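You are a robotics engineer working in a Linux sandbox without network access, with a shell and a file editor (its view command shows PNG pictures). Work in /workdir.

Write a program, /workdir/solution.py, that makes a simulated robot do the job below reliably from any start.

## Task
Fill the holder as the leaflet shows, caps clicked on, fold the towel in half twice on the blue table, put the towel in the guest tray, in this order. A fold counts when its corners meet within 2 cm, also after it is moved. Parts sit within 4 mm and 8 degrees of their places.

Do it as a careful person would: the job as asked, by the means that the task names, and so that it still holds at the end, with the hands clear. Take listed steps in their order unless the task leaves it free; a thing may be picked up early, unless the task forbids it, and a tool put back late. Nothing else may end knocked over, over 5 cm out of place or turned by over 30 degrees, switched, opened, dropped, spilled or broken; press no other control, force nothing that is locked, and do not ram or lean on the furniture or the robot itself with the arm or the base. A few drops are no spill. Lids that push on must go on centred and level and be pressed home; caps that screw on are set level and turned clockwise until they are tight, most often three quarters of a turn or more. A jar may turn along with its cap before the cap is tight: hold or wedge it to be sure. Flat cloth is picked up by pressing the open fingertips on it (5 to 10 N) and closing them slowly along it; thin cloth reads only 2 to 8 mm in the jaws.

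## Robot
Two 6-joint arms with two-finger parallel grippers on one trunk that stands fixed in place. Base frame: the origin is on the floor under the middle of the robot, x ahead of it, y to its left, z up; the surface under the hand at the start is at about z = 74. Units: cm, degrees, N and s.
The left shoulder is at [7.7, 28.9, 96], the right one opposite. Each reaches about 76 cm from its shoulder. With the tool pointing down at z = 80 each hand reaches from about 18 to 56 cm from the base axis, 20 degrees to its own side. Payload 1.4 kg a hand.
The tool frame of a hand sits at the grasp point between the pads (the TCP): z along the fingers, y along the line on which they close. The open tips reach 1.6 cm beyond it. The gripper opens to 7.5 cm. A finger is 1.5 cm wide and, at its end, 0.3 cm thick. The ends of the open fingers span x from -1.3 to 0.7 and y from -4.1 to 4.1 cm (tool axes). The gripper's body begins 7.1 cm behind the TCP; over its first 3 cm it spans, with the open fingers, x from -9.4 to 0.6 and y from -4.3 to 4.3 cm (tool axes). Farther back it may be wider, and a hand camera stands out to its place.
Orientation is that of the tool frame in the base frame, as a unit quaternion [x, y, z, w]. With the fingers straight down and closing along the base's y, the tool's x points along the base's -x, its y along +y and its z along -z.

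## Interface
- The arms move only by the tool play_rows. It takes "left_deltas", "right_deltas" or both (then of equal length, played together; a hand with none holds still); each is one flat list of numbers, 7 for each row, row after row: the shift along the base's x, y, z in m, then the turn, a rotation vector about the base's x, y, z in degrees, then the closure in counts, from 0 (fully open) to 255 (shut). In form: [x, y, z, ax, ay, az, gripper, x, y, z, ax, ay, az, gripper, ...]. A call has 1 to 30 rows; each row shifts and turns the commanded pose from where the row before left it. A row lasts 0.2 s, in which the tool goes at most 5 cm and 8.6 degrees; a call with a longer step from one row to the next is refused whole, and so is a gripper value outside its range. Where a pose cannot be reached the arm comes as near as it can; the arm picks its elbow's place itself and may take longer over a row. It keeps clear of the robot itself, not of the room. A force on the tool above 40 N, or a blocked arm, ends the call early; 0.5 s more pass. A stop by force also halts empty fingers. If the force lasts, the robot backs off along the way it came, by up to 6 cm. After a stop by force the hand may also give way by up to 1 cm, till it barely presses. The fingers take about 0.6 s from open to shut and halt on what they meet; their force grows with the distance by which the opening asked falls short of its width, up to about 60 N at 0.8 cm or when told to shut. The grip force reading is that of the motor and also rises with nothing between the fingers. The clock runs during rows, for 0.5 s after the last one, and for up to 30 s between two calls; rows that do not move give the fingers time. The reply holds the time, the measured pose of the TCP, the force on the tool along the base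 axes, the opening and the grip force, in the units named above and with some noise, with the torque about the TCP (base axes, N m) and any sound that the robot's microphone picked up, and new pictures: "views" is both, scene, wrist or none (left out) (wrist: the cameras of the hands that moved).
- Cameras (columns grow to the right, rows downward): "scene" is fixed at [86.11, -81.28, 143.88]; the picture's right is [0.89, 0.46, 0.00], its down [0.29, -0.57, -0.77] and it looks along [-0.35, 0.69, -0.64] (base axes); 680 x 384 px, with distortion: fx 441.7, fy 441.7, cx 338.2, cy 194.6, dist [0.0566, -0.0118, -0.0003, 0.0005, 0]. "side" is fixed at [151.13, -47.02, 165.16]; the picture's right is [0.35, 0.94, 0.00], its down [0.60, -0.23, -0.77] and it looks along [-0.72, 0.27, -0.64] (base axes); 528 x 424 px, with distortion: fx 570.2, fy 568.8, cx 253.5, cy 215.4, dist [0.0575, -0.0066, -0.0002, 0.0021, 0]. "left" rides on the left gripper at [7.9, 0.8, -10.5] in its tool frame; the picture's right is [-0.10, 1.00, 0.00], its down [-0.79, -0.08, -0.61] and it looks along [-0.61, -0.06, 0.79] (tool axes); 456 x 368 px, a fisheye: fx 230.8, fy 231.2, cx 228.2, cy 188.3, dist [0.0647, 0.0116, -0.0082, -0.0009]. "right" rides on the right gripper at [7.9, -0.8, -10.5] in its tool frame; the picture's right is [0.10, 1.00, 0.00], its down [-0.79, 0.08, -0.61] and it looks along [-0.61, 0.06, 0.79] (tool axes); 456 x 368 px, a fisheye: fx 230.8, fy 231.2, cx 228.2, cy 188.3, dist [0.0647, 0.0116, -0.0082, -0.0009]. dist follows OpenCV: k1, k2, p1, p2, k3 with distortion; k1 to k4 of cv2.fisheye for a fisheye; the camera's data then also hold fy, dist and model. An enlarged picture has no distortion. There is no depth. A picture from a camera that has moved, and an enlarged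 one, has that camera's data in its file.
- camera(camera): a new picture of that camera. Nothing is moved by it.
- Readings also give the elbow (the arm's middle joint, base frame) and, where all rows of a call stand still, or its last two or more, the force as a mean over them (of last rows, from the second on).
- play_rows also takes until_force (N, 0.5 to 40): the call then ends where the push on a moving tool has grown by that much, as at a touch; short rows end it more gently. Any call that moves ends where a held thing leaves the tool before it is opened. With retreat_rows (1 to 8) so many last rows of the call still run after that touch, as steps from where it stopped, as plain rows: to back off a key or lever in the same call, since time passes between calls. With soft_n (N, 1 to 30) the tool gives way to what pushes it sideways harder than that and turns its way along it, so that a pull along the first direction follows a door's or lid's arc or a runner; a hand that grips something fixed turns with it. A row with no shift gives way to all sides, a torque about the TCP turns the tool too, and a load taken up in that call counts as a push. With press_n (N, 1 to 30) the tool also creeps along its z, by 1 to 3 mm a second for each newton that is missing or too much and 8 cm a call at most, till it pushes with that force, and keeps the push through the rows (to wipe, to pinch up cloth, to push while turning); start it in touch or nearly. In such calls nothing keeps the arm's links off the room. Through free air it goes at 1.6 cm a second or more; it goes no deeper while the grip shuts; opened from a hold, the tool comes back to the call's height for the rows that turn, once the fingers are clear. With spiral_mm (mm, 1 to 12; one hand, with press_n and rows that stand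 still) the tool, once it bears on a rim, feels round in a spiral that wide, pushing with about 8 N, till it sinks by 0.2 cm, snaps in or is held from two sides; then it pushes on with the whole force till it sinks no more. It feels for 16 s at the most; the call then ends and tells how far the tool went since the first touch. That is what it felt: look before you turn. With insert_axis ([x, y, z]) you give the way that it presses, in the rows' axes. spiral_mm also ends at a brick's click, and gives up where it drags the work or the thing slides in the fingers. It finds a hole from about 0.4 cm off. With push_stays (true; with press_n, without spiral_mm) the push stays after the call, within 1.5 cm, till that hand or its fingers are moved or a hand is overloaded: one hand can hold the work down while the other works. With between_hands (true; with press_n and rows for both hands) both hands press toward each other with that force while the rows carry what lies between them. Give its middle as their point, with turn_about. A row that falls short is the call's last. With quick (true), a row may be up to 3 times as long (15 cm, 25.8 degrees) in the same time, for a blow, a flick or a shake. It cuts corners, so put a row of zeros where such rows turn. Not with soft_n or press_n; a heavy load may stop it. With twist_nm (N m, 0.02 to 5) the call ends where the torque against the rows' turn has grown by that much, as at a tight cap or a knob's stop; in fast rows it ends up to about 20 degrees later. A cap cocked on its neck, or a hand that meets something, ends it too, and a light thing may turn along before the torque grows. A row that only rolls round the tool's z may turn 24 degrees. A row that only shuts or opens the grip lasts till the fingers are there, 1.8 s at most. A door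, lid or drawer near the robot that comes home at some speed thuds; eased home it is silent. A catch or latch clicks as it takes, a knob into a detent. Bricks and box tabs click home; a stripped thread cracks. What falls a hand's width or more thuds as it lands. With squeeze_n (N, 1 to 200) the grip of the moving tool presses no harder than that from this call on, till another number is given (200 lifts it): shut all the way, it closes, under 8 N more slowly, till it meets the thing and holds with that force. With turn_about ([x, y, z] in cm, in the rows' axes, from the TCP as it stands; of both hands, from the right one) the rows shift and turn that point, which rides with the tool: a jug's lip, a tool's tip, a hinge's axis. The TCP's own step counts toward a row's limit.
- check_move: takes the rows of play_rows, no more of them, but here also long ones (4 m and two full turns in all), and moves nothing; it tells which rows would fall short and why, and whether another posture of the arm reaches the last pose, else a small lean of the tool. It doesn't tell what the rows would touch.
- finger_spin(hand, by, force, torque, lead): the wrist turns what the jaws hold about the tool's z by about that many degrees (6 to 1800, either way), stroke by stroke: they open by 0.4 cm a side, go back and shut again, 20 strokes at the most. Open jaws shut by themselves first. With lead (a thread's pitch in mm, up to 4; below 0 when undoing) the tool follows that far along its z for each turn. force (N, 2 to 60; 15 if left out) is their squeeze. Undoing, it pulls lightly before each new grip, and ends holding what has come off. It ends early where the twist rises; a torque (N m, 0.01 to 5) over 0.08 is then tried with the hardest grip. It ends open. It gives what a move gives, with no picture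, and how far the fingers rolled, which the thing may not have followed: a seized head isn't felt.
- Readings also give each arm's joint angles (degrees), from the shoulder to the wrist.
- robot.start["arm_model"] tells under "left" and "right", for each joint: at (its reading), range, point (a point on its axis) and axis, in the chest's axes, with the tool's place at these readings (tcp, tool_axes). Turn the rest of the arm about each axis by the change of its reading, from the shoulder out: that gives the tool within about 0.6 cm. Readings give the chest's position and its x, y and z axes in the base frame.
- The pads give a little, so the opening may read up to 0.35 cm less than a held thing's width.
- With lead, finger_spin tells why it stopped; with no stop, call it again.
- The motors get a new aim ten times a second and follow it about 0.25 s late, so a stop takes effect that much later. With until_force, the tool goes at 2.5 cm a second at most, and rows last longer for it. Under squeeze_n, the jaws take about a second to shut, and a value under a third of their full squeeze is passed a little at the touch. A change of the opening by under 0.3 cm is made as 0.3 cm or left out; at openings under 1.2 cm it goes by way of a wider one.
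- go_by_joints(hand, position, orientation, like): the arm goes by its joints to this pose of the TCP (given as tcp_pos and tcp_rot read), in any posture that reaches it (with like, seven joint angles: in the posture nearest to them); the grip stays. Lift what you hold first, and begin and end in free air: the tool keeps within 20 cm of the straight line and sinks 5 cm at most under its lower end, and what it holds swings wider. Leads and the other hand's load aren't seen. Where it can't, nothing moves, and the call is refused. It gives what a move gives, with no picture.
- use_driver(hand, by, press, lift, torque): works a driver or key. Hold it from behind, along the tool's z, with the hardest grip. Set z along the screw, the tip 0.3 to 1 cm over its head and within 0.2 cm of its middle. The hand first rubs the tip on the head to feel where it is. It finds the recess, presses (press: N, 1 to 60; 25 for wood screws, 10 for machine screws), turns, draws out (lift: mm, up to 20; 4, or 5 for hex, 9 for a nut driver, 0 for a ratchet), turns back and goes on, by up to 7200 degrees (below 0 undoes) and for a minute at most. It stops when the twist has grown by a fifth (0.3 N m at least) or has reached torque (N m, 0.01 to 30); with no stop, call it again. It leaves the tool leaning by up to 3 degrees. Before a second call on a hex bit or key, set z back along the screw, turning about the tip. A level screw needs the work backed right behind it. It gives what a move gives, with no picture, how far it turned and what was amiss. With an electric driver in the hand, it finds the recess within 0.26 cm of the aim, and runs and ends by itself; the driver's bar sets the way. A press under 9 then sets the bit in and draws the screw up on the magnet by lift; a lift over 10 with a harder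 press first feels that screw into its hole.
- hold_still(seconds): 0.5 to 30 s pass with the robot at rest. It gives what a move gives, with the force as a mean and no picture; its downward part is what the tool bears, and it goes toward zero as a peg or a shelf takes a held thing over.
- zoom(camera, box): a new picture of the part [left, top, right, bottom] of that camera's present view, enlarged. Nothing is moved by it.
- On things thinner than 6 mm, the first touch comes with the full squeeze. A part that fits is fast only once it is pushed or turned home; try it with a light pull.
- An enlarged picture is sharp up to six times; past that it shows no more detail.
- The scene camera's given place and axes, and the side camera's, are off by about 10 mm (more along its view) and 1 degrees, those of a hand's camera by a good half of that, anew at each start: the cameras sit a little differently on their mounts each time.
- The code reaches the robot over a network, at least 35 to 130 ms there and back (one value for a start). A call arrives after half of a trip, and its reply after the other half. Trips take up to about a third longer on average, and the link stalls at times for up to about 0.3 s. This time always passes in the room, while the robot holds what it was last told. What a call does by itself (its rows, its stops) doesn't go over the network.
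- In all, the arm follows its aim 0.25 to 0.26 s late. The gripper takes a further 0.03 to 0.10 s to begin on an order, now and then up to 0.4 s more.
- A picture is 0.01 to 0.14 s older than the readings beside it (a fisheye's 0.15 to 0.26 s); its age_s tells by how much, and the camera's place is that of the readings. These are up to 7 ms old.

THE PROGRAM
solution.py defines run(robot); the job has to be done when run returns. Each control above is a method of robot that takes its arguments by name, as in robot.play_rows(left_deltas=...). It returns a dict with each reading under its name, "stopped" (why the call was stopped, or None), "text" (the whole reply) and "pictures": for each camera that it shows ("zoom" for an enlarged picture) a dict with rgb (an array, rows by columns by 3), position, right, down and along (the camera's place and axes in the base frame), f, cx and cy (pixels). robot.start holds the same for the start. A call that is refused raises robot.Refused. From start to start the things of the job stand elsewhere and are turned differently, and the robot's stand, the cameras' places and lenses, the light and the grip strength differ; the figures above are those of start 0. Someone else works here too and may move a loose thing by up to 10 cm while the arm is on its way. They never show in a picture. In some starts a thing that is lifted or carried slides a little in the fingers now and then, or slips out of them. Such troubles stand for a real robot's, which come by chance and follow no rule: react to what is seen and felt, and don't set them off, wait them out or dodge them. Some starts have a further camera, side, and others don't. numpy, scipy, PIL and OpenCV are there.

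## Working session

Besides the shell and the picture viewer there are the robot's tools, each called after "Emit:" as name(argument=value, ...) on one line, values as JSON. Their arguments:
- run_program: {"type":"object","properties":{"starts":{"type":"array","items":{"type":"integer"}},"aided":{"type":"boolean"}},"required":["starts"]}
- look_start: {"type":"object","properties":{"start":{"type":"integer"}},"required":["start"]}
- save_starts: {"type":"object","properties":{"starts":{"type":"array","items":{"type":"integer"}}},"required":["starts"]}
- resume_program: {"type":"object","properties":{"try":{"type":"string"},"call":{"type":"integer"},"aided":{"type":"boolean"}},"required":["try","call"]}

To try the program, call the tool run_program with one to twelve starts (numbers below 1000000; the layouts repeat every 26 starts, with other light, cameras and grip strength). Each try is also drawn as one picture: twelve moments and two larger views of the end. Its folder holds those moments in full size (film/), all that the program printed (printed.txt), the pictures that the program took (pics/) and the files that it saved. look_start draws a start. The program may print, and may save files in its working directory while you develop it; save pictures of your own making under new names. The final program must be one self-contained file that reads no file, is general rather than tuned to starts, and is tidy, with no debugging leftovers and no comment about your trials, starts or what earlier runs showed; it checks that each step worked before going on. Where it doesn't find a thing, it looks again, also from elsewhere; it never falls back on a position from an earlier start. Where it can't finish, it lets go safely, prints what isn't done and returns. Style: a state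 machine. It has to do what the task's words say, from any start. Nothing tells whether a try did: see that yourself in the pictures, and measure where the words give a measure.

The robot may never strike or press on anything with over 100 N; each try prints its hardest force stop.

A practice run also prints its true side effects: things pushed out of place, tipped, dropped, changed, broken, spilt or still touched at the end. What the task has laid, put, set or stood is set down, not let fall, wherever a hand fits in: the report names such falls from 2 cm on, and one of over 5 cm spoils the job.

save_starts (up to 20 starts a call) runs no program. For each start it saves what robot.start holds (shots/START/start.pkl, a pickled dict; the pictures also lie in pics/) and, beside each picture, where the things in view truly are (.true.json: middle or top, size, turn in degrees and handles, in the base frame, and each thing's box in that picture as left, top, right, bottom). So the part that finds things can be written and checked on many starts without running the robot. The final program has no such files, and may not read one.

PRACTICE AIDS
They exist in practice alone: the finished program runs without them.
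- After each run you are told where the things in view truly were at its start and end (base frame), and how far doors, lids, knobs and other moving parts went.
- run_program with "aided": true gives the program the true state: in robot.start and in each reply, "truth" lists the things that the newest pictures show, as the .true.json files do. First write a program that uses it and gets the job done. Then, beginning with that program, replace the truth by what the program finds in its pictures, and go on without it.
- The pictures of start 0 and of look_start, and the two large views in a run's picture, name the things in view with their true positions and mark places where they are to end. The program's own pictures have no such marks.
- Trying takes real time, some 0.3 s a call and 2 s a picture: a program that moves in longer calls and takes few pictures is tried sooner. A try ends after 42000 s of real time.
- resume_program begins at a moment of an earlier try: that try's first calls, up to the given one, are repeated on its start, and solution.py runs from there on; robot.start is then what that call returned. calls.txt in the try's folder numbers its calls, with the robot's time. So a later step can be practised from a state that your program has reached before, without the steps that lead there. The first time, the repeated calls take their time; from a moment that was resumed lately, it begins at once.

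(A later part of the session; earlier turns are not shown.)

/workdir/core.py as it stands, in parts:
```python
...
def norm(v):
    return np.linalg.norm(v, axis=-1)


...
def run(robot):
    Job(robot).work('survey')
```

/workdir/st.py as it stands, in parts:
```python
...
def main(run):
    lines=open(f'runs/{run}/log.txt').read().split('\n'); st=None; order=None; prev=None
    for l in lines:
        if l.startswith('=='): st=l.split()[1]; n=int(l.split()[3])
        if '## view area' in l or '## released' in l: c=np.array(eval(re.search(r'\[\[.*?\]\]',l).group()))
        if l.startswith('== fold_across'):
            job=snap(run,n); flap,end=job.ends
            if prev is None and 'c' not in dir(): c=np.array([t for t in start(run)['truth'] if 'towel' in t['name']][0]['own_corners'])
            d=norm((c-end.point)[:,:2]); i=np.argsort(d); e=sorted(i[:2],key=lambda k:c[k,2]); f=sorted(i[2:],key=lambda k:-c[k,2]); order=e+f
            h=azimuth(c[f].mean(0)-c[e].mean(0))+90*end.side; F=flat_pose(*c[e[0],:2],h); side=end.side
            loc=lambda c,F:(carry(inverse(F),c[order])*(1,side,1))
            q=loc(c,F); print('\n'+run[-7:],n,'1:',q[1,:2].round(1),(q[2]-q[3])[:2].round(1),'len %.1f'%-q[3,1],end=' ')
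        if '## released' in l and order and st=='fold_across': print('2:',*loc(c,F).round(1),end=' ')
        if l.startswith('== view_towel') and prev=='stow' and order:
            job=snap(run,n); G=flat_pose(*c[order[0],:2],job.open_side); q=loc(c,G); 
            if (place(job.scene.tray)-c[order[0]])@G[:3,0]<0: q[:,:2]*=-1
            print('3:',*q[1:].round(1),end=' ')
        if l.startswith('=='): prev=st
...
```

Emit:
run_program(starts=[293,276,294,290,282,284,286,271,278,272,279,274], aided=true)

```text
start 293: the program ran to its end; ended at 1815 s after 940 calls; force stops 0; side effects: none; picture: runs/114_start293/film.png
truly, at the start (base frame, cm): mini shampoo bottle middle [40.4, 33.3, 77.6], turned 161.0 degrees; mini hair oil bottle middle [38.5, 55.8, 77.6], turned 54.0 degrees; mini body wash bottle middle [30.6, 24.4, 77.6], turned 17.0 degrees; mini lotion bottle middle [43.6, 42.8, 77.6], turned -162.0 degrees; talc shaker middle [31.8, 41.4, 77.3], turned -5.0 degrees; bottle cap middle [35.8, 22.4, 74.8], turned -46.0 degrees; bottle cap middle [21.2, 40.0, 74.8], turned -19.0 degrees; bottle cap middle [43.9, 27.1, 74.8], turned 70.0 degrees; bottle cap middle [25.4, 28.1, 74.8], turned -24.0 degrees; towel middle [52.0, 6.1, 76.2], its own corners [[44.9, 13.0, 74.3], [50.3, 0.8, 74.3], [52.0, -3.6, 76.5], [50.2, 18.1, 74.3]], 24% lying open; blue table top [64.3, 26.2, 74.0], turned -45.0 degrees; tray top [75.7, -10.7, 74.5], turned -36.0 degrees; bottle holder middle [63.3, 25.1, 75.2], turned -45.0 degrees
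truly, at the end (base frame, cm): mini shampoo bottle middle [55.2, 33.0, 78.4], turned 143.0 degrees; mini hair oil bottle middle [59.3, 29.0, 78.4], turned -1.0 degrees; mini body wash bottle middle [63.2, 25.1, 78.4], turned 57.0 degrees; mini lotion bottle middle [67.1, 21.1, 78.4], turned 173.0 degrees; talc shaker middle [71.2, 17.2, 78.1], turned 6.0 degrees; bottle cap middle [63.2, 25.1, 81.9], turned -37.0 degrees; bottle cap middle [59.3, 29.0, 81.9], turned 53.0 degrees; bottle cap middle [67.1, 21.1, 81.9], turned 67.0 degrees; bottle cap middle [55.2, 33.0, 81.9], turned -7.0 degrees; towel middle [74.0, -10.4, 75.9], its own corners [[64.3, -14.9, 76.6], [64.0, -14.6, 74.8], [63.4, -14.8, 75.2], [63.8, -15.6, 75.6]], 25% lying open; blue table top [64.3, 26.2, 74.0], turned -45.0 degrees; tray top [75.7, -10.7, 74.5], turned -36.0 degrees
Setback in pick: the cap is not as it was seen before.
Setback in shake_out: the fingers have missed the towel.
Setback in shake_out: the fingers have missed the towel.
Setback in spread_out: the hands stopped: stopped in row 13 (right hand): the held thing left the tool; the commanded pose is now the measured one.
Done: the holder is filled and the folded towel lies in the tray.

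start 276: the program ran to its end; ended at 2222 s after 1104 calls; force stops 0; side effects: none; picture: runs/114_start276/film.png
truly, at the start (base frame, cm): mini shampoo bottle middle [36.3, -7.2, 77.6], turned 46.0 degrees; mini hair oil bottle middle [21.5, 8.5, 77.6], turned 44.0 degrees; mini body wash bottle middle [27.3, 11.8, 77.6], turned -112.0 degrees; mini lotion bottle middle [49.8, 18.4, 77.6], turned -54.0 degrees; talc shaker middle [50.9, 29.9, 77.3], turned 132.0 degrees; bottle cap middle [42.7, 35.5, 74.8], turned 35.0 degrees; bottle cap middle [31.3, 40.8, 74.8], turned 17.0 degrees; bottle cap middle [30.2, 0.8, 74.8], turned -6.0 degrees; bottle cap middle [50.4, 7.9, 74.8], turned -76.0 degrees; towel middle [57.3, -15.8, 76.4], its own corners [[51.0, -8.3, 74.3], [56.1, -20.8, 74.3], [56.6, -24.3, 78.3], [57.0, -3.5, 74.5]], 23% lying open; blue table top [64.3, 4.9, 74.0], turned -45.0 degrees; tray top [76.8, -30.0, 74.5], turned -45.0 degrees; bottle holder middle [63.3, 3.9, 75.2], turned -45.0 degrees
truly, at the end (base frame, cm): mini shampoo bottle middle [55.3, 11.9, 78.4], turned 77.0 degrees; mini hair oil bottle middle [59.3, 7.8, 78.4], turned 150.0 degrees; mini body wash bottle middle [63.1, 3.9, 78.4], turned -36.0 degrees; mini lotion bottle middle [67.1, 0.0, 78.4], turned -66.0 degrees; talc shaker middle [71.3, -4.0, 78.1], turned 106.0 degrees; bottle cap middle [67.1, 0.0, 81.9], turned 1.0 degrees; bottle cap middle [59.3, 7.8, 81.9], turned -44.0 degrees; bottle cap middle [63.1, 3.9, 81.9], turned 20.0 degrees; bottle cap middle [55.3, 11.9, 81.9], turned -129.0 degrees; towel middle [74.6, -29.0, 75.8], its own corners [[64.4, -31.4, 76.5], [64.1, -30.1, 74.8], [63.7, -31.5, 75.1], [63.4, -32.2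, 76.1]], 26% lying open; blue table top [64.3, 4.9, 74.0], turned -45.0 degrees; tray top [76.8, -30.0, 74.5], turned -45.0 degrees
Setback in shake_out: the fingers have missed the towel.
Setback in shake_out: the hands stopped: stopped in row 9 (right hand): the held thing left the tool; the commanded pose is now the measured one.
Setback in spread_out: something holds the right arm back.
Done: the holder is filled and the folded towel lies in the tray.

start 294: the program ran to its end; ended at 2274 s after 1125 calls; force stops 0; side effects: none; picture: runs/114_start294/film.png
truly, at the start (base frame, cm): mini shampoo bottle middle [69.6, 21.6, 77.6], turned -65.0 degrees; mini hair oil bottle middle [47.2, 11.8, 77.6], turned -151.0 degrees; mini body wash bottle middle [44.0, 19.3, 77.6], turned 171.0 degrees; mini lotion bottle middle [50.2, 25.9, 77.6], turned -160.0 degrees; talc shaker middle [56.4, 20.4, 77.3], turned 166.0 degrees; bottle cap middle [64.5, 2.7, 74.8], turned 32.0 degrees; bottle cap middle [60.3, 9.2, 74.8], turned -127.0 degrees; bottle cap middle [55.0, 0.1, 74.8], turned 70.0 degrees; bottle cap middle [70.8, 1.9, 74.8], turned 51.0 degrees; towel middle [35.0, -3.3, 76.1], its own corners [[41.0, 4.4, 74.3], [29.8, -2.9, 74.3], [21.8, -8.8, 74.6], [47.0, 1.3, 74.3]], 26% lying open; blue table top [54.4, -14.9, 74.0], turned -135.0 degrees; tray top [23.7, -28.8, 74.5], turned -148.0 degrees; guest tray middle [23.7, -28.8, 75.4], turned -148.0 degrees; bottle holder middle [53.4, -13.8, 75.2], turned -135.0 degrees
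truly, at the end (base frame, cm): mini shampoo bottle middle [61.5, -5.9, 78.4], turned 21.0 degrees; mini hair oil bottle middle [57.3, -9.9, 78.4], turned -161.0 degrees; mini body wash bottle middle [53.5, -13.7, 78.4], turned 129.0 degrees; mini lotion bottle middle [49.5, -17.8, 78.4], turned 155.0 degrees; talc shaker middle [45.5, -21.8, 78.1], turned 139.0 degrees; bottle cap middle [57.3, -9.9, 81.9], turned 19.0 degrees; bottle cap middle [53.5, -13.7, 81.9], turned -148.0 degrees; bottle cap middle [49.5, -17.8, 81.9], turned 55.0 degrees; bottle cap middle [61.5, -5.9, 81.9], turned 26.0 degrees; towel middle [55.0, 1.3, 75.1], its own corners [[40.7, -13.1, 74.3], [67.1, 16.6, 74.3], [65.0, 19.5, 74.3], [37.4, -9.1, 74.3]], 40% lying open; blue table top [54.4, -14.9, 74.0], turned -135.0 degrees; tray top [23.6, -28.7, 74.5], turned -148.0 degrees; bottle holder middle [53.4, -13.8, 75.2], turned -135.0 degrees; guest tray middle [23.6, -28.7, 75.4], turned -148.0 degrees; leaflet middle [73.1, -24.3, 87.3], turned -133.0 degrees
Setback in put: the left arm stopped: stopped in row 5 (left hand): the held thing left the tool; the commanded pose is now the measured one.
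Setback in put: the left arm stopped: stopped in row 21 (left hand): the held thing left the tool; the commanded pose is now the measured one.
RuntimeError: time cap

start 290: the program ran to its end; ended at 2115 s after 1081 calls; force stops 0; side effects: none; picture: runs/114_start290/film.png
truly, at the start (base frame, cm): mini shampoo bottle middle [34.3, 53.0, 77.6], turned -91.0 degrees; mini hair oil bottle middle [24.2, 27.5, 77.6], turned 127.0 degrees; mini body wash bottle middle [24.8, 61.6, 77.6], turned 143.0 degrees; mini lotion bottle middle [17.9, 60.2, 77.6], turned -6.0 degrees; talc shaker middle [36.6, 66.9, 77.3], turned 11.0 degrees; bottle cap middle [5.5, 45.2, 74.8], turned -90.0 degrees; bottle cap middle [24.7, 36.7, 74.8], turned 48.0 degrees; bottle cap middle [31.8, 47.9, 74.8], turned -61.0 degrees; bottle cap middle [23.6, 46.9, 74.8], turned -168.0 degrees; towel middle [40.3, 22.2, 76.1], its own corners [[35.9, 29.8, 74.3], [38.6, 17.0, 74.3], [37.1, 15.2, 76.9], [43.8, 34.2, 74.3]], 24% lying open; blue table top [50.2, 40.3, 74.0], turned -45.0 degrees; tray top [65.7, 8.3, 74.5], turned -51.0 degrees
truly, at the end (base frame, cm): mini shampoo bottle middle [41.3, 47.0, 78.4], turned -60.0 degrees; mini hair oil bottle middle [45.3, 43.2, 78.4], turned -133.0 degrees; mini body wash bottle middle [49.1, 39.3, 78.4], turned 51.0 degrees; mini lotion bottle middle [53.2, 35.3, 78.4], turned -62.0 degrees; talc shaker middle [57.1, 31.4, 78.1], turned -33.0 degrees; bottle cap middle [41.3, 47.0, 81.9], turned -63.0 degrees; bottle cap middle [45.3, 43.2, 81.9], turned 17.0 degrees; bottle cap middle [49.1, 39.3, 81.9], turned -98.0 degrees; bottle cap middle [53.2, 35.3, 81.9], turned 171.0 degrees; towel middle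 [32.2, 41.8, 75.0], its own corners [[28.9, 22.1, 74.3], [20.8, 60.9, 74.4], [28.3, 54.1, 75.8], [44.6, 23.0, 75.9]], 52% lying open; blue table top [50.2, 40.3, 74.0], turned -45.0 degrees; tray top [65.7, 8.3, 74.5], turned -51.0 degrees; bottle holder middle [49.1, 39.2, 75.2], turned -45.0 degrees; leaflet middle [68.2, 43.8, 87.3], turned -42.0 degrees; guest tray middle [65.7, 8.3, 75.4], turned -51.0 degrees
Setback in shake_out: the fingers have missed the towel.
Setback in spread_out: the towel has slipped from the fingers.
Setback in spread_out: something holds the right arm back.
RuntimeError: time cap

start 282: the program ran to its end; ended at 2399 s after 1184 calls; force stops 0; side effects: none; picture: runs/114_start282/film.png
truly, at the start (base frame, cm): mini shampoo bottle middle [42.3, 26.1, 77.6], turned 59.0 degrees; mini hair oil bottle middle [43.4, 36.0, 77.6], turned 115.0 degrees; mini body wash bottle middle [31.2, 13.5, 77.6], turned -23.0 degrees; mini lotion bottle middle [35.2, 33.9, 77.6], turned 50.0 degrees; talc shaker middle [37.2, 17.1, 77.3], turned 14.0 degrees; bottle cap middle [22.3, 21.0, 74.8], turned -13.0 degrees; bottle cap middle [21.9, 36.5, 74.8], turned 140.0 degrees; bottle cap middle [20.2, 8.8, 74.8], turned 11.0 degrees; bottle cap middle [21.3, -0.1, 74.8], turned 116.0 degrees; towel middle [33.7, -10.0, 76.6], its own corners [[34.3, -0.1, 74.3], [28.2, -11.3, 74.3], [25.1, -14.6, 78.3], [42.1, -1.0, 74.3]], 23% lying open; blue table top [49.0, -2.0, 74.0], turned -90.0 degrees; tray top [44.0, -30.3, 74.5], turned -91.0 degrees; bottle holder middle [47.5, -2.0, 75.2], turned -90.0 degrees; guest tray middle [44.0, -30.3, 75.4], turned -91.0 degrees; leaflet middle [64.8, 5.8, 87.3], turned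 -93.0 degrees
truly, at the end (base frame, cm): mini shampoo bottle middle [47.4, 9.2, 78.4], turned -21.0 degrees; mini hair oil bottle middle [47.4, 3.7, 78.4], turned 27.0 degrees; mini body wash bottle middle [47.7, -2.1, 78.4], turned -18.0 degrees; mini lotion bottle middle [47.6, -7.6, 78.4], turned -16.0 degrees; talc shaker middle [47.5, -13.2, 78.1], turned -20.0 degrees; bottle cap middle [47.7, -2.1, 81.9], turned 39.0 degrees; bottle cap middle [47.4, 3.7, 81.9], turned -170.0 degrees; bottle cap middle [47.4, 9.2, 81.9], turned 117.0 degrees; bottle cap middle [47.6, -7.6, 81.9], turned -8.0 degrees; towel middle [42.7, -31.4, 75.7], its own corners [[34.4, -24.6, 74.8], [33.9, -25.2, 77.2], [33.4, -24.6, 75.9], [33.2, -25.0, 74.9]], 26% lying open; blue table top [49.0, -2.0, 74.0], turned -90.0 degrees; tray top [44.0, -30.3, 74.5], turned -91.0 degrees; guest tray middle [44.0, -30.3, 75.4], turned -91.0 degrees
Done: the holder is filled and the folded towel lies in the tray.

start 284: the program ran to its end; ended at 2128 s after 1056 calls; force stops 0; side effects: none; picture: runs/114_start284/film.png
truly, at the start (base frame, cm): mini shampoo bottle middle [36.0, 27.1, 77.6], turned -161.0 degrees; mini hair oil bottle middle [55.2, 32.0, 77.6], turned 50.0 degrees; mini body wash bottle middle [47.2, 36.0, 77.6], turned -162.0 degrees; mini lotion bottle middle [24.9, 16.7, 77.6], turned 35.0 degrees; talc shaker middle [39.7, 17.7, 77.3], turned 35.0 degrees; bottle cap middle [28.6, 31.1, 74.8], turned 89.0 degrees; bottle cap middle [39.4, 36.9, 74.8], turned 35.0 degrees; bottle cap middle [33.8, 20.6, 74.8], turned -89.0 degrees; towel middle [34.3, 1.2, 76.4], its own corners [[33.6, 10.9, 74.3], [30.6, -2.7, 74.3], [28.6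, -3.2, 76.9], [39.6, 12.1, 74.8]], 23% lying open; blue table top [49.0, -2.0, 74.0], turned -90.0 degrees; tray top [35.8, -34.6, 74.5], turned -117.0 degrees; bottle holder middle [47.5, -2.0, 75.2], turned -90.0 degrees; guest tray middle [35.8, -34.6, 75.4], turned -117.0 degrees; leaflet middle [70.6, -12.7, 87.3], turned -86.0 degrees
truly, at the end (base frame, cm): mini shampoo bottle middle [47.6, 9.3, 78.4], turned 118.0 degrees; mini hair oil bottle middle [47.6, 3.6, 78.4], turned -15.0 degrees; mini body wash bottle middle [47.5, -1.9, 78.4], turned 122.0 degrees; mini lotion bottle middle [47.4, -7.7, 78.4], turned 10.0 degrees; talc shaker middle [47.5, -13.2, 78.1], turned 2.0 degrees; bottle cap middle [47.6, 3.6, 81.9], turned 159.0 degrees; bottle cap middle [47.5, -1.9, 81.9], turned -14.0 degrees; bottle cap middle [47.6, 9.3, 81.9], turned 103.0 degrees; bottle cap middle [47.4, -7.7, 81.9], turned -113.0 degrees; towel middle [35.7, -34.8, 75.7], its own corners [[30.7, -25.2, 74.8], [30.5, -25.1, 76.8], [29.8, -25.0, 75.9], [29.6, -25.4, 74.9]], 27% lying open; blue table top [49.0, -2.0, 74.0], turned -90.0 degrees; tray top [35.8, -34.6, 74.5], turned -117.0 degrees; guest tray middle [35.8, -34.6, 75.4], turned -117.0 degrees
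Setback in shake_out: the fingers have missed the towel.
Setback in shake_out: the fingers have missed the towel.
Setback in spread_out: the right arm cannot reach that pose.
Done: the holder is filled and the folded towel lies in the tray.

start 286: the program ran to its end; ended at 2461 s after 1145 calls; force stops 0; side effects: none; picture: runs/114_start286/film.png
truly, at the start (base frame, cm): mini shampoo bottle middle [22.2, 4.5, 77.6], turned -44.0 degrees; mini hair oil bottle middle [37.7, 16.0, 77.6], turned 0.0 degrees; mini body wash bottle middle [39.8, 27.1, 77.6], turned 13.0 degrees; mini lotion bottle middle [32.6, -6.4, 77.6], turned -63.0 degrees; talc shaker middle [45.0, 12.4, 77.3], turned -27.0 degrees; bottle cap middle [21.5, 10.8, 74.8], turned -145.0 degrees; bottle cap middle [32.0, 6.0, 74.8], turned -31.0 degrees; bottle cap middle [32.2, 20.5, 74.8], turned -26.0 degrees; bottle cap middle [46.5, 3.4, 74.8], turned 89.0 degrees; towel middle [53.1, -16.4, 76.1], its own corners [[44.6, -13.7, 74.3], [55.3, -21.4, 74.3], [56.1, -24.1, 77.1], [46.2, -5.3, 74.3]], 24% lying open; blue table top [64.3, 4.9, 74.0], turned -45.0 degrees; tray top [75.0, -30.8, 74.5], turned -31.0 degrees; bottle holder middle [63.3, 3.9, 75.2], turned -45.0 degrees; leaflet middle [72.7, 30.7, 87.3], turned -45.0 degrees
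truly, at the end (base frame, cm): mini shampoo bottle middle [55.3, 11.7, 78.4], turned 106.0 degrees; mini hair oil bottle middle [59.2, 7.8, 78.4], turned 2.0 degrees; mini body wash bottle middle [63.4, 3.8, 78.4], turned -6.0 degrees; mini lotion bottle middle [67.2, -0.1, 78.4], turned -81.0 degrees; talc shaker middle [71.3, -4.0, 78.1], turned -54.0 degrees; bottle cap middle [59.2, 7.8, 81.9], turned 90.0 degrees; bottle cap middle [55.3, 11.7, 81.9], turned -26.0 degrees; bottle cap middle [63.4, 3.8, 81.9], turned 0.0 degrees; bottle cap middle [67.2, -0.1, 81.9], turned 75.0 degrees; towel middle [52.9, 2.0, 75.2], its own corners [[54.4, -8.8, 74.3], [37.3, 16.6, 74.3], [43.3, 17.3, 74.9], [59.4, -17.1, 74.3]], 37% lying open; blue table top [64.3, 4.9, 74.0], turned -45.0 degrees; tray top [75.0, -30.8, 74.5], turned -31.0 degrees; bottle holder middle [63.3, 3.9, 75.2], turned -45.0 degrees; guest tray middle [75.0, -30.8, 75.4], turned -31.0 degrees
Setback in put: the right arm stopped: stopped in row 11 (right hand): the held thing left the tool; the commanded pose is now the measured one.
Setback in put: the cap does not snap onto the lotion.
Setback in put: the right arm stopped: stopped in row 6 (right hand): the arm was blocked; the commanded pose is now the measured one.
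Setback in shake_out: the hands stopped: stopped in row 7 (right hand): the held thing left the tool; the commanded pose is now the measured one.
RuntimeError: time cap

start 271: the program ran to its end; ended at 2367 s after 1131 calls; force stops 0; side effects: none; picture: runs/114_start271/film.png
truly, at the start (base frame, cm): mini shampoo bottle middle [47.9, 29.6, 77.6], turned 35.0 degrees; mini hair oil bottle middle [30.9, 48.5, 77.6], turned -173.0 degrees; mini body wash bottle middle [33.0, 16.1, 77.6], turned -88.0 degrees; mini lotion bottle middle [41.9, 19.9, 77.6], turned -124.0 degrees; talc shaker middle [26.8, 23.8, 77.3], turned 107.0 degrees; bottle cap middle [20.0, 22.1, 74.8], turned 82.0 degrees; bottle cap middle [34.2, 7.4, 74.8], turned 52.0 degrees; bottle cap middle [36.5, 33.7, 74.8], turned -138.0 degrees; bottle cap middle [22.1, 8.8, 74.8], turned -66.0 degrees; towel middle [50.9, -0.7, 76.3], its own corners [[44.9, 6.8, 74.3], [49.6, -5.6, 74.3], [50.2, -9.4, 78.6], [51.9, 12.0, 74.5]], 24% lying open; blue table top [60.8, 15.6, 74.0], turned -45.0 degrees; tray top [74.5, -20.1, 74.5], turned -36.0 degrees; bottle holder middle [59.8, 14.5, 75.2], turned -45.0 degrees
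truly, at the end (base frame, cm): mini shampoo bottle middle [51.7, 22.4, 78.4], turned -7.0 degrees; mini hair oil bottle middle [55.9, 18.5, 78.4], turned 137.0 degrees; mini body wash bottle middle [59.9, 14.5, 78.4], turned -77.0 degrees; mini lotion bottle middle [63.5, 10.5, 78.4], turned -126.0 degrees; talc shaker middle [67.7, 6.7, 78.1], turned 165.0 degrees; bottle cap middle [51.7, 22.4, 81.9], turned 68.0 degrees; bottle cap middle [59.9, 14.5, 81.9], turned 75.0 degrees; bottle cap middle [63.5, 10.5, 81.9], turned -163.0 degrees; bottle cap middle [55.9, 18.5, 81.9], turned -131.0 degrees; towel middle [43.2, 6.1, 74.9], its own corners [[26.6, 9.0, 74.5], [60.5, -10.4, 75.2], [41.0, -2.9, 74.3], [33.0, 26.1, 74.8]], 55% lying open; blue table top [60.8, 15.6, 74.0], turned -45.0 degrees; tray top [74.5, -20.1, 74.5], turned -36.0 degrees; bottle holder middle [59.8, 14.5, 75.2], turned -45.0 degrees; guest tray middle [74.5, -20.1, 75.4], turned -36.0 degrees
Setback in put: the cap does not go into its place.
Setback in put: the cap does not go into its place.
Setback in spread_out: the hands stopped: stopped in row 7 (right hand): the held thing left the tool; the commanded pose is now the measured one.
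Setback in shake_out: the fingers have missed the towel.
RuntimeError: time cap

start 278: the program ran to its end; ended at 2063 s after 1018 calls; force stops 0; side effects: none; picture: runs/114_start278/film.png
truly, at the start (base frame, cm): mini shampoo bottle middle [40.0, 35.9, 77.6], turned -53.0 degrees; mini hair oil bottle middle [18.2, 33.6, 77.6], turned 150.0 degrees; mini body wash bottle middle [32.5, 33.8, 77.6], turned -35.0 degrees; mini lotion bottle middle [32.7, 43.8, 77.6], turned 28.0 degrees; talc shaker middle [23.7, 18.9, 77.3], turned 108.0 degrees; bottle cap middle [54.5, 48.9, 74.8], turned -144.0 degrees; bottle cap middle [35.9, 27.9, 74.8], turned -83.0 degrees; bottle cap middle [43.9, 27.7, 74.8], turned 75.0 degrees; bottle cap middle [29.4, 20.6, 74.8], turned -170.0 degrees; towel middle [34.2, -0.6, 76.3], its own corners [[34.0, 9.2, 74.3], [30.2, -4.1, 74.3], [30.7, -13.4, 77.0], [42.0, 9.0, 74.3]], 22% lying open; blue table top [49.0, 8.0, 74.0], turned -90.0 degrees; tray top [36.7, -27.9, 74.5], turned -117.0 degrees; guest tray middle [36.7, -27.9, 75.4], turned -117.0 degrees; bottle holder middle [47.5, 8.0, 75.2], turned -90.0 degrees; leaflet middle [68.3, 17.6, 87.3], turned -81.0 degrees
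truly, at the end (base frame, cm): mini shampoo bottle middle [47.6, 19.1, 78.4], turned -76.0 degrees; mini hair oil bottle middle [47.4, 13.6, 78.4], turned -121.0 degrees; mini body wash bottle middle [47.4, 8.1, 78.4], turned -115.0 degrees; mini lotion bottle middle [47.4, 2.4, 78.4], turned -63.0 degrees; talc shaker middle [47.6, -3.2, 78.1], turned 147.0 degrees; bottle cap middle [47.6, 19.1, 81.9], turned -180.0 degrees; bottle cap middle [47.4, 2.4, 81.9], turned -112.0 degrees; bottle cap middle [47.4, 13.6, 81.9], turned 57.0 degrees; bottle cap middle [47.4, 8.1, 81.9], turned -161.0 degrees; towel middle [38.8, 20.1, 75.0], its own corners [[41.2, 40.2, 75.9], [41.1, 0.5, 75.7], [35.7, 0.2, 74.3], [35.4, 39.8, 74.3]], 38% lying open; tray top [36.7, -27.9, 74.5], turned -117.0 degrees; bottle holder middle [47.5, 8.0, 75.2], turned -90.0 degrees; leaflet middle [68.3, 17.6, 87.3], turned -81.0 degrees; guest tray middle [36.7, -27.9, 75.4], turned -117.0 degrees
Setback in shake_out: the fingers have missed the towel.
Setback in shake_out: the fingers have missed the towel.
RuntimeError: time cap

start 272: the program ran to its end; ended at 2091 s after 1055 calls; force stops 0; side effects: none; picture: runs/114_start272/film.png
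truly, at the start (base frame, cm): mini shampoo bottle middle [34.0, 12.3, 77.6], turned -83.0 degrees; mini hair oil bottle middle [62.5, 10.0, 77.6], turned -25.0 degrees; mini body wash bottle middle [35.3, 3.7, 77.6], turned -104.0 degrees; mini lotion bottle middle [36.0, 24.3, 77.6], turned 137.0 degrees; talc shaker middle [65.3, 26.3, 77.3], turned -29.0 degrees; bottle cap middle [44.5, 16.1, 74.8], turned -129.0 degrees; bottle cap middle [39.1, 11.9, 74.8], turned -66.0 degrees; bottle cap middle [45.8, 22.8, 74.8], turned -29.0 degrees; bottle cap middle [51.4, 7.2, 74.8], turned 155.0 degrees; towel middle [40.3, -18.8, 76.5], its own corners [[37.4, -9.5, 74.3], [36.5, -22.6, 74.3], [43.6, -33.6, 77.6], [44.5, -9.0, 74.3]], 25% lying open; blue table top [59.0, -12.0, 74.0], turned -90.0 degrees; tray top [55.1, -38.5, 74.5], turned -92.0 degrees; bottle holder middle [57.5, -12.0, 75.2], turned -90.0 degrees; guest tray middle [55.1, -38.5, 75.4], turned -92.0 degrees
truly, at the end (base frame, cm): mini shampoo bottle middle [58.1, -1.5, 78.7], turned -81.0 degrees; mini hair oil bottle middle [57.4, -6.5, 78.4], turned -42.0 degrees; mini body wash bottle middle [57.6, -12.0, 78.4], turned -89.0 degrees; mini lotion bottle middle [57.4, -17.6, 78.4], turned 98.0 degrees; talc shaker middle [57.6, -23.1, 78.1], turned -37.0 degrees; bottle cap middle [57.6, -12.0, 81.9], turned -179.0 degrees; bottle cap middle [58.8, -2.4, 82.0], turned -79.0 degrees; bottle cap middle [57.4, -6.5, 81.9], turned -54.0 degrees; bottle cap middle [57.4, -17.6, 81.9], turned 129.0 degrees; towel middle [54.5, -39.6, 75.9], its own corners [[46.1, -32.5, 76.4], [46.3, -33.4, 74.8], [45.1, -33.4, 75.1], [44.6, -32.6, 75.8]], 26% lying open; blue table top [59.0, -12.0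, 74.0], turned -90.0 degrees; tray top [55.1, -38.5, 74.5], turned -92.0 degrees; guest tray middle [55.1, -38.5, 75.4], turned -92.0 degrees
Setback in pick: the cap is not as it was seen before.
Setback in spread_out: the towel has slipped from the fingers.
Done: the holder is filled and the folded towel lies in the tray.

start 279: the program ran to its end; ended at 2312 s after 1117 calls; force stops 0; side effects: none; picture: runs/114_start279/film.png
truly, at the start (base frame, cm): mini shampoo bottle middle [38.2, 21.0, 77.6], turned 176.0 degrees; mini hair oil bottle middle [31.7, 27.9, 77.6], turned 53.0 degrees; mini body wash bottle middle [38.9, 13.8, 77.6], turned 165.0 degrees; mini lotion bottle middle [45.4, 1.2, 77.6], turned 135.0 degrees; talc shaker middle [25.4, 0.7, 77.3], turned -65.0 degrees; bottle cap middle [44.9, 38.9, 74.8], turned -68.0 degrees; bottle cap middle [53.7, 31.5, 74.8], turned -56.0 degrees; bottle cap middle [39.9, 4.5, 74.8], turned -173.0 degrees; bottle cap middle [48.1, 17.1, 74.8], turned 27.0 degrees; towel middle [36.4, -15.8, 76.4], its own corners [[36.6, -6.3, 74.3], [31.8, -19.5, 74.3], [31.2, -15.9, 79.2], [45.1, -7.5, 74.3]], 21% lying open; blue table top [54.0, -7.0, 74.0], turned -90.0 degrees; tray top [39.1, -34.6, 74.5], turned -94.0 degrees; bottle holder middle [52.5, -7.0, 75.2], turned -90.0 degrees; guest tray middle [39.1, -34.6, 75.4], turned -94.0 degrees
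truly, at the end (base frame, cm): mini shampoo bottle middle [52.5, 4.2, 78.4], turned 131.0 degrees; mini hair oil bottle middle [52.6, -1.4, 78.4], turned 38.0 degrees; mini body wash bottle middle [52.5, -7.0, 78.4], turned -177.0 degrees; mini lotion bottle middle [52.5, -12.7, 78.4], turned 176.0 degrees; talc shaker middle [52.6, -18.3, 78.1], turned -109.0 degrees; bottle cap middle [52.5, 4.2, 81.9], turned -109.0 degrees; bottle cap middle [52.6, -1.4, 81.9], turned -92.0 degrees; bottle cap middle [52.5, -12.7, 81.9], turned 162.0 degrees; bottle cap middle [52.5, -7.0, 81.9], turned 5.0 degrees; towel middle [44.0, 32.1, 74.5], its own corners [[35.2, 45.2, 74.3], [36.6, 9.9, 74.6], [61.3, 17.0, 74.4], [49.4, 53.2, 75.8]], 92% lying open; blue table top [54.0, -7.0, 74.0], turned -90.0 degrees; tray top [39.1, -34.6, 74.5], turned -94.0 degrees; guest tray middle [39.1, -34.6, 75.4], turned -94.0 degrees
Setback in spread_out: the right arm cannot reach that pose.
Setback in spread_out: the right arm cannot reach that pose.
Setback in spread_out: the right arm cannot reach that pose.
Setback in spread_out: the hands stopped: stopped in row 16 (right hand): the held thing left the tool; the commanded pose is now the measured one.
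RuntimeError: time cap

start 274: the program ran to its end; ended at 2078 s after 1009 calls; force stops 0; side effects: none; picture: runs/114_start274/film.png
truly, at the start (base frame, cm): mini shampoo bottle middle [27.7, 39.6, 77.6], turned -158.0 degrees; mini hair oil bottle middle [48.3, 37.6, 77.6], turned -18.0 degrees; mini body wash bottle middle [41.7, 7.4, 77.6], turned -41.0 degrees; mini lotion bottle middle [32.0, 12.6, 77.6], turned -174.0 degrees; talc shaker middle [25.2, 16.3, 77.3], turned -10.0 degrees; bottle cap middle [46.6, 18.0, 74.8], turned 155.0 degrees; bottle cap middle [34.0, 34.0, 74.8], turned 42.0 degrees; bottle cap middle [55.6, 29.2, 74.8], turned -54.0 degrees; bottle cap middle [44.5, 12.4, 74.8], turned 121.0 degrees; towel middle [55.9, -8.3, 76.6], its own corners [[47.1, -3.5, 74.3], [54.9, -13.5, 74.3], [64.2, -21.2, 75.6], [52.9, 2.6, 74.3]], 24% lying open; blue table top [64.3, 12.0, 74.0], turned -45.0 degrees; tray top [74.2, -25.5, 74.5], turned -43.0 degrees; bottle holder middle [63.3, 11.0, 75.2], turned -45.0 degrees
truly, at the end (base frame, cm): mini shampoo bottle middle [55.4, 19.0, 78.4], turned 122.0 degrees; mini hair oil bottle middle [59.2, 15.0, 78.4], turned -43.0 degrees; mini body wash bottle middle [63.2, 10.9, 78.4], turned -28.0 degrees; mini lotion bottle middle [67.1, 7.0, 78.4], turned -162.0 degrees; talc shaker middle [71.4, 3.0, 78.1], turned 64.0 degrees; bottle cap middle [55.4, 19.0, 81.9], turned 144.0 degrees; bottle cap middle [63.2, 10.9, 81.9], turned 1.0 degrees; bottle cap middle [67.1, 7.0, 81.9], turned -74.0 degrees; bottle cap middle [59.2, 15.0, 81.9], turned 130.0 degrees; towel middle [74.9, -26.4, 75.9], its own corners [[64.6, -30.7, 74.8], [64.8, -30.4, 77.3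], [64.7, -32.1, 76.5], [65.0, -31.2, 75.3]], 26% lying open; blue table top [64.3, 12.0, 74.0], turned -45.0 degrees; tray top [74.2, -25.5, 74.5], turned -43.0 degrees
Setback in shake_out: the hands stopped: stopped in row 16 (right hand): the held thing left the tool; the commanded pose is now the measured one.
Done: the holder is filled and the folded towel lies in the tray.
```

```bash
cd /workdir && cat fin.py | head -20; python - <<'E'
s=open('st.py').read()
if 'VARIANT' not in s:
    s=s.replace("        if l.startswith('== fold_across'):","        if '## VARIANT' in l: var=l.split('VARIANT')[1]\n        if l.startswith('== fold_across'):").replace("st=None; order=None; prev=None","st=None; order=None; prev=None; var=''").replace("print('\\n'+run[-7:],n,","print('\\n'+run[-3:],n,var,").replace("print('2:',*loc(c,F).round(1),end=' ')","q=loc(c,F); print('2:',*(q[1:]-q[0])[:,:2].round(1),end=' ')").replace(",'len %.1f'%-q[3,1]","").replace("print('3:',*q[1:].round(1),end=' ')","print('3:',*q[1:].round(1),'%.1f'%max(norm((q-np.roll(q,k,0))[:,:2]).max() for k in(1,2)),end=' ')")
    open('st.py','w').write(s)
E
python st.py 114 | awk '!s[$0]++' | sed 's/\[ /[/g; s/  */ /g; s/ \]/]/g' | sort -k3,4
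```

```text
import glob,re,sys,numpy as np
for run in sorted(sum((glob.glob('runs/%s_*'%a) for a in sys.argv[1:]),[])):
    out=[]
    for l in open(run+'/log.txt'):
        if 'FINISH' in l:
            c=np.array(eval(re.search(r'\[\[.*?\]\]',l).group())); n=np.linalg.norm
            out.append('%.1f/%.1f(3d %.1f) u%s'%(n((c-np.roll(c,1,0))[:,:2],axis=1).max(),n((c-np.roll(c,2,0))[:,:2],axis=1).max(),n(c-np.roll(c,1,0),axis=1).max(),l.split()[7]))
    print(run[-3:],'L%d'%(int(run[-3:])%26),' | '.join(out))

276 1059 5.8 0 1: [0.3 -0.5] [-0.5 0.8] 2: [0.1 -0.2] [-0.3 0.1] [0. -1.3] 3: [0.7 1.3 1.1] [1. 2. 2.1] [1.1 0.7 2.5] 2.2 
271 421 5.8 0.5 1: [0.6 0.4] [0.2 1.2] 2: [0.5 0.3] [0.9 0.2] [0.3 -0.9] 
272 1005 5.8 0.5 1: [0.6 0.3] [-0.5 0.6] 2: [0.5 0.1] [-0.2 0.5] [0. -0.9] 3: [0. 1.2 1.1] [-0.7 1.7 1.8] [-0.9 0.2 2.4] 1.9 
282 429 5.8 0.5 1: [0.4 0.2] [0.1 0.7] 2: [0.4 0.1] [1.1 0.4] [0.4 -0.9] 3: [0.6 0.4 1.4] [1.2 0.7 1.9] [0.6 -0.6 2.8] 1.4 
284 837 5.8 0.5 1: [0.9 1.1] [-1.4 1.8] 2: [0.9 1.] [0.1 0.7] [1. 0.3] 3: [1.1 1.2 1.] [0.5 0.9 2.3] [1.3 0.7 3.] 1.6 
272 387 6.5 0 1: [-0.2 0.] [-0. 0.5] 2: [-0.2 0.] [-0.4 0.1] [-0.6 -1.3] 3: [0.1 1.1 0.9] [-0.1 1.1 2.2] [-0.6 -0.2 2.9] 1.5 
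272 649 6.5 0 1: [0.3 -0.] [-0.3 0.9] 2: [0.3 0.1] [0. 0.2] [0.1 -1.] 3: [1. 0.8 1.2] [0.6 1. 1.7] [0.3 -0. 2.6] 1.3 
274 732 6.5 0 1: [0.4 -0.] [-0.3 0.8] 2: [0.4 0.3] [0.5 0.4] [0.3 -0.8] 3: [0.6 0.8 1.1] [1. 1. 1.6] [0.4 0.2 2.6] 1.4 
274 965 6.5 0 1: [0.5 -0.4] [-0. 0.4] 2: [0.4 -0.5] [0.5 0.1] [-0. -1.6] 3: [0.6 0.1 1.3] [1. 1. 2.5] [-0.1 -0.4 3.3] 1.7 
276 884 6.5 0 1: [-0.3 0.1] [-0.4 0.6] 2: [-0.3 0.1] [0.4 0.] [-0.1 -1.3] 3: [-0.7 2.3 1.1] [-0.1 2.5 1.9] [-0.7 1.4 2.5] 2.5 
282 1139 6.5 0 1: [0.4 0.3] [-1. 1.2] 2: [0.4 0.3] [0. 0.] [0.4 -1.1] 3: [0.4 1.2 0.9] [0. 1. 1.9] [0.6 0.5 3.2] 1.3 
282 680 6.5 0 1: [0. -0.5] [-0.3 0.7] 2: [0.1 -0.2] [0.2 0.2] [0.1 -1.] 3: [0. 0.9 1.3] [0.5 1. 1.8] [0.1 -0.2 2.6] 1.3 
284 694 6.5 0 1: [0.2 -0.] [-0.3 1.] 2: [0.1 0.1] [0.8 0.3] [0.5 -1.1] 3: [0.7 0.9 0.9] [1. 0.8 2.1] [1. 0. 3.] 1.3 
286 581 6.5 0 1: [0. -0.2] [-0.5 0.6] 2: [-0. -0.1] [0.1 0.1] [0.1 -1.4] 3: [-0.1 0.3 1.2] [-0. 0.5 2.1] [-0.7 -0.7 3.2] 1.4 
290 281 6.5 0 1: [0.2 0.6] [0.8 -0.7] 2: [0.2 0.5] [0.3 -0.7] [-0.1 0.6] 3: [0.2 0.8 1.3] [-0.2 -0.4 2.6] [0.2 0.9 1.8] 1.4 
290 843 6.5 0 1: [0.4 -0.5] [-0.8 0.4] 2: [0.4 -0.3] [0.1 0.3] [0.4 -1.3] 3: [0.1 0.6 1.5] [-0.7 1.1 2.] [-1. -0.3 2.5] 1.4 
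293 894 6.5 0 1: [-0.1 -0.3] [-1. 1.] 2: [-0.3 0.1] [0.4 0.6] [0.8 -0.6] 3: [-0.4 0.5 1.2] [0.4 0.9 1.6] [0.4 0.1 2.6] 1.0 
272 823 6.5 0.5 1: [0.7 0.8] [-1.5 1.3] 2: [0.7 0.8] [0.9 1.1] [1.9 0.1] 3: [1. 1.2 1.2] [1.3 1.2 1.7] [2.1 0.5 3.3] 2.2 
282 857 6.5 0.5 1: [0.3 0.6] [-0.6 1.4] 2: [0.3 0.6] [-0. 0.5] [0.1 -0.3] 3: [0.2 1. 1.2] [-0.1 1.1 1.8] [0.1 0.6 2.7] 1.1 
284 1010 6.5 0.5 1: [0.7 0.5] [0.2 0.9] 2: [0.6 0.6] [0.5 0.9] [-0.1 -0.3] 3: [0.7 0.9 0.9] [0.2 0.9 1.9] [0. 0.2 2.8] 1.1 
284 407 6.5 0.5 1: [0.1 0.3] [-0.1 0.7] 2: [0. 0.3] [0.9 0.6] [0.6 -0.6] 3: [0.1 0.6 1.4] [0.9 1.8 1.8] [0.7 0.4 2.6] 2.0 
286 729 6.5 0.5 1: [0.3 0.4] [-0.3 1.2] 2: [0.2 0.3] [0.7 0.4] [0.4 -0.6] 3: [-0.3 1.8 0.9] [-0.1 2.1 1.4] [-0.4 1.4 2.5] 2.1 
293 329 6.5 0.5 1: [0.9 0.5] [-0.7 1.2] 2: [0.9 0.5] [-0.2 -0.] [-0.3 -0.9] 3: [0.9 1.2 0.8] [0.1 1.4 1.6] [-0.1 1.2 2.2] 1.5 
294 407 6.5 0.5 1: [0.1 0.5] [-0.6 0.9] 2: [0.2 0.5] [0. 0.7] [0.4 -0.4] 3: [-0.1 1. 1.1] [0.2 1.5 1.6] [0.1 0.8 2.5] 1.5 
294 606 6.5 0.5 1: [0.6 0.3] [-0.9 1.6] 2: [0.7 0.4] [0. 0.2] [0.6 -0.5] 3: [0.5 1.4 1.] [-0.3 1.4 1.4] [-0. 1.1 3.3] 1.5 
271 1095 7.4 0 1: [-0.3 -0.6] [0.2 0.1] 2: [-0.3 -0.7] [1.6 -0.6] [1.4 -3.2] 
271 961 7.4 0 1: [-0.2 -0.2] [0.1 0.6] 2: [-0.3 -0.2] [1.3 -0.1] [0.5 -1.5] 
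279 560 7.4 0 1: [0.5 -0.] [1.1 -0.7] 2: [0.4 -0.] [1.1 -1.2] [0.3 -0.2] 3: [0.8 0.8 1.] [1. 0.1 2.8] [0.3 0.8 1.6] 1.1 
286 902 7.4 0 1: [0.1 -0.] [-0.1 0.5] 2: [0.1 -0.1] [-0.7 -0.4] [-0.7 -1.7] 3: [0.3 1.1 0.8] [-0.5 1.4 1.3] [-1. 0.6 2.7] 1.5 
293 688 7.4 0 1: [0.3 -0.1] [-0.8 0.8] 2: [0.3 -0.1] [-0.1 -0.3] [-0.3 -1.6] 3: [0.4 1.6 0.9] [-0.1 2. 1.3] [-0.4 1.6 3.5] 2.0 
294 1006 7.4 0 1: [0.4 -0.1] [-0.3 1.2] 2: [0.4 -0.] [1.1 0.1] [0.9 -1.] 3: [1.5 0. 1.7] [-9.5 2.5 0.9] [-10.6 3.5 0.3] 12.6 
271 553 7.4 0.5 1: [0.8 0.2] [-0.5 0.8] 2: [0.8 0.2] [0.9 0.3] [1.2 -1.] 3: [0.5 0.3 1.5] [0.9 0.5 2.] [0.4 -0.4 3.2] 1.0 
271 834 7.4 0.5 1: [0.2 -0.3] [-0.2 1.] 2: [0.2 -0.3] [0.3 -0.2] [0.1 -1.2] 3: [0.4 0.7 1.] [0.4 0.9 1.9] [-0.2 0.4 3.1] 0.9 
274 428 7.4 0.5 1: [0.6 -0.7] [0.4 0.8] 2: [0.5 -0.5] [1.3 -0.] [0.2 -1.4] 
276 407 7.4 0.5 1: [0.3 -0.] [0.3 0.7] 2: [0.2 -0.1] [0.8 0.1] [0.1 -1.5] 3: [0.6 0.6 1.4] [1.1 1. 3.1] [-0.2 -0.1 3.9] 1.7 
278 725 7.4 0.5 1: [0.3 0.5] [-1.2 1.6] 2: [0.3 0.5] [-0.1 0.1] [0.5 -0.7] 3: [0.5 1.2 1.1] [0. 1.1 2.1] [0.5 1. 3.1] 1.3 
279 786 7.4 0.5 1: [0.6 -0.] [-0.4 0.8] 2: [0.6 -0.] [-0.2 -0.2] [-0.4 -1.5] 3: [0.2 0.6 1.2] [-0.7 1.3 1.9] [-1.2 -0.1 2.7] 1.5 
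293 526 7.4 0.5 1: [0.7 0.1] [-1.2 1.5] 2: [0.8 0.4] [-0.8 -0.4] [-0.1 -0.6] 3: [0.7 1. 1.1] [-0.4 0.9 1.4] [-0.2 0.8 2.9] 1.2 
294 812 7.4 0.5 1: [0.1 -0.1] [-0.7 0.9] 2: [-0.1 0.1] [-0.6 -0.3] [-0. -1.6] 3: [0.2 0.8 1.2] [-0.5 1.1 1.8] [-0.2 0. 2.6] 1.2 
```

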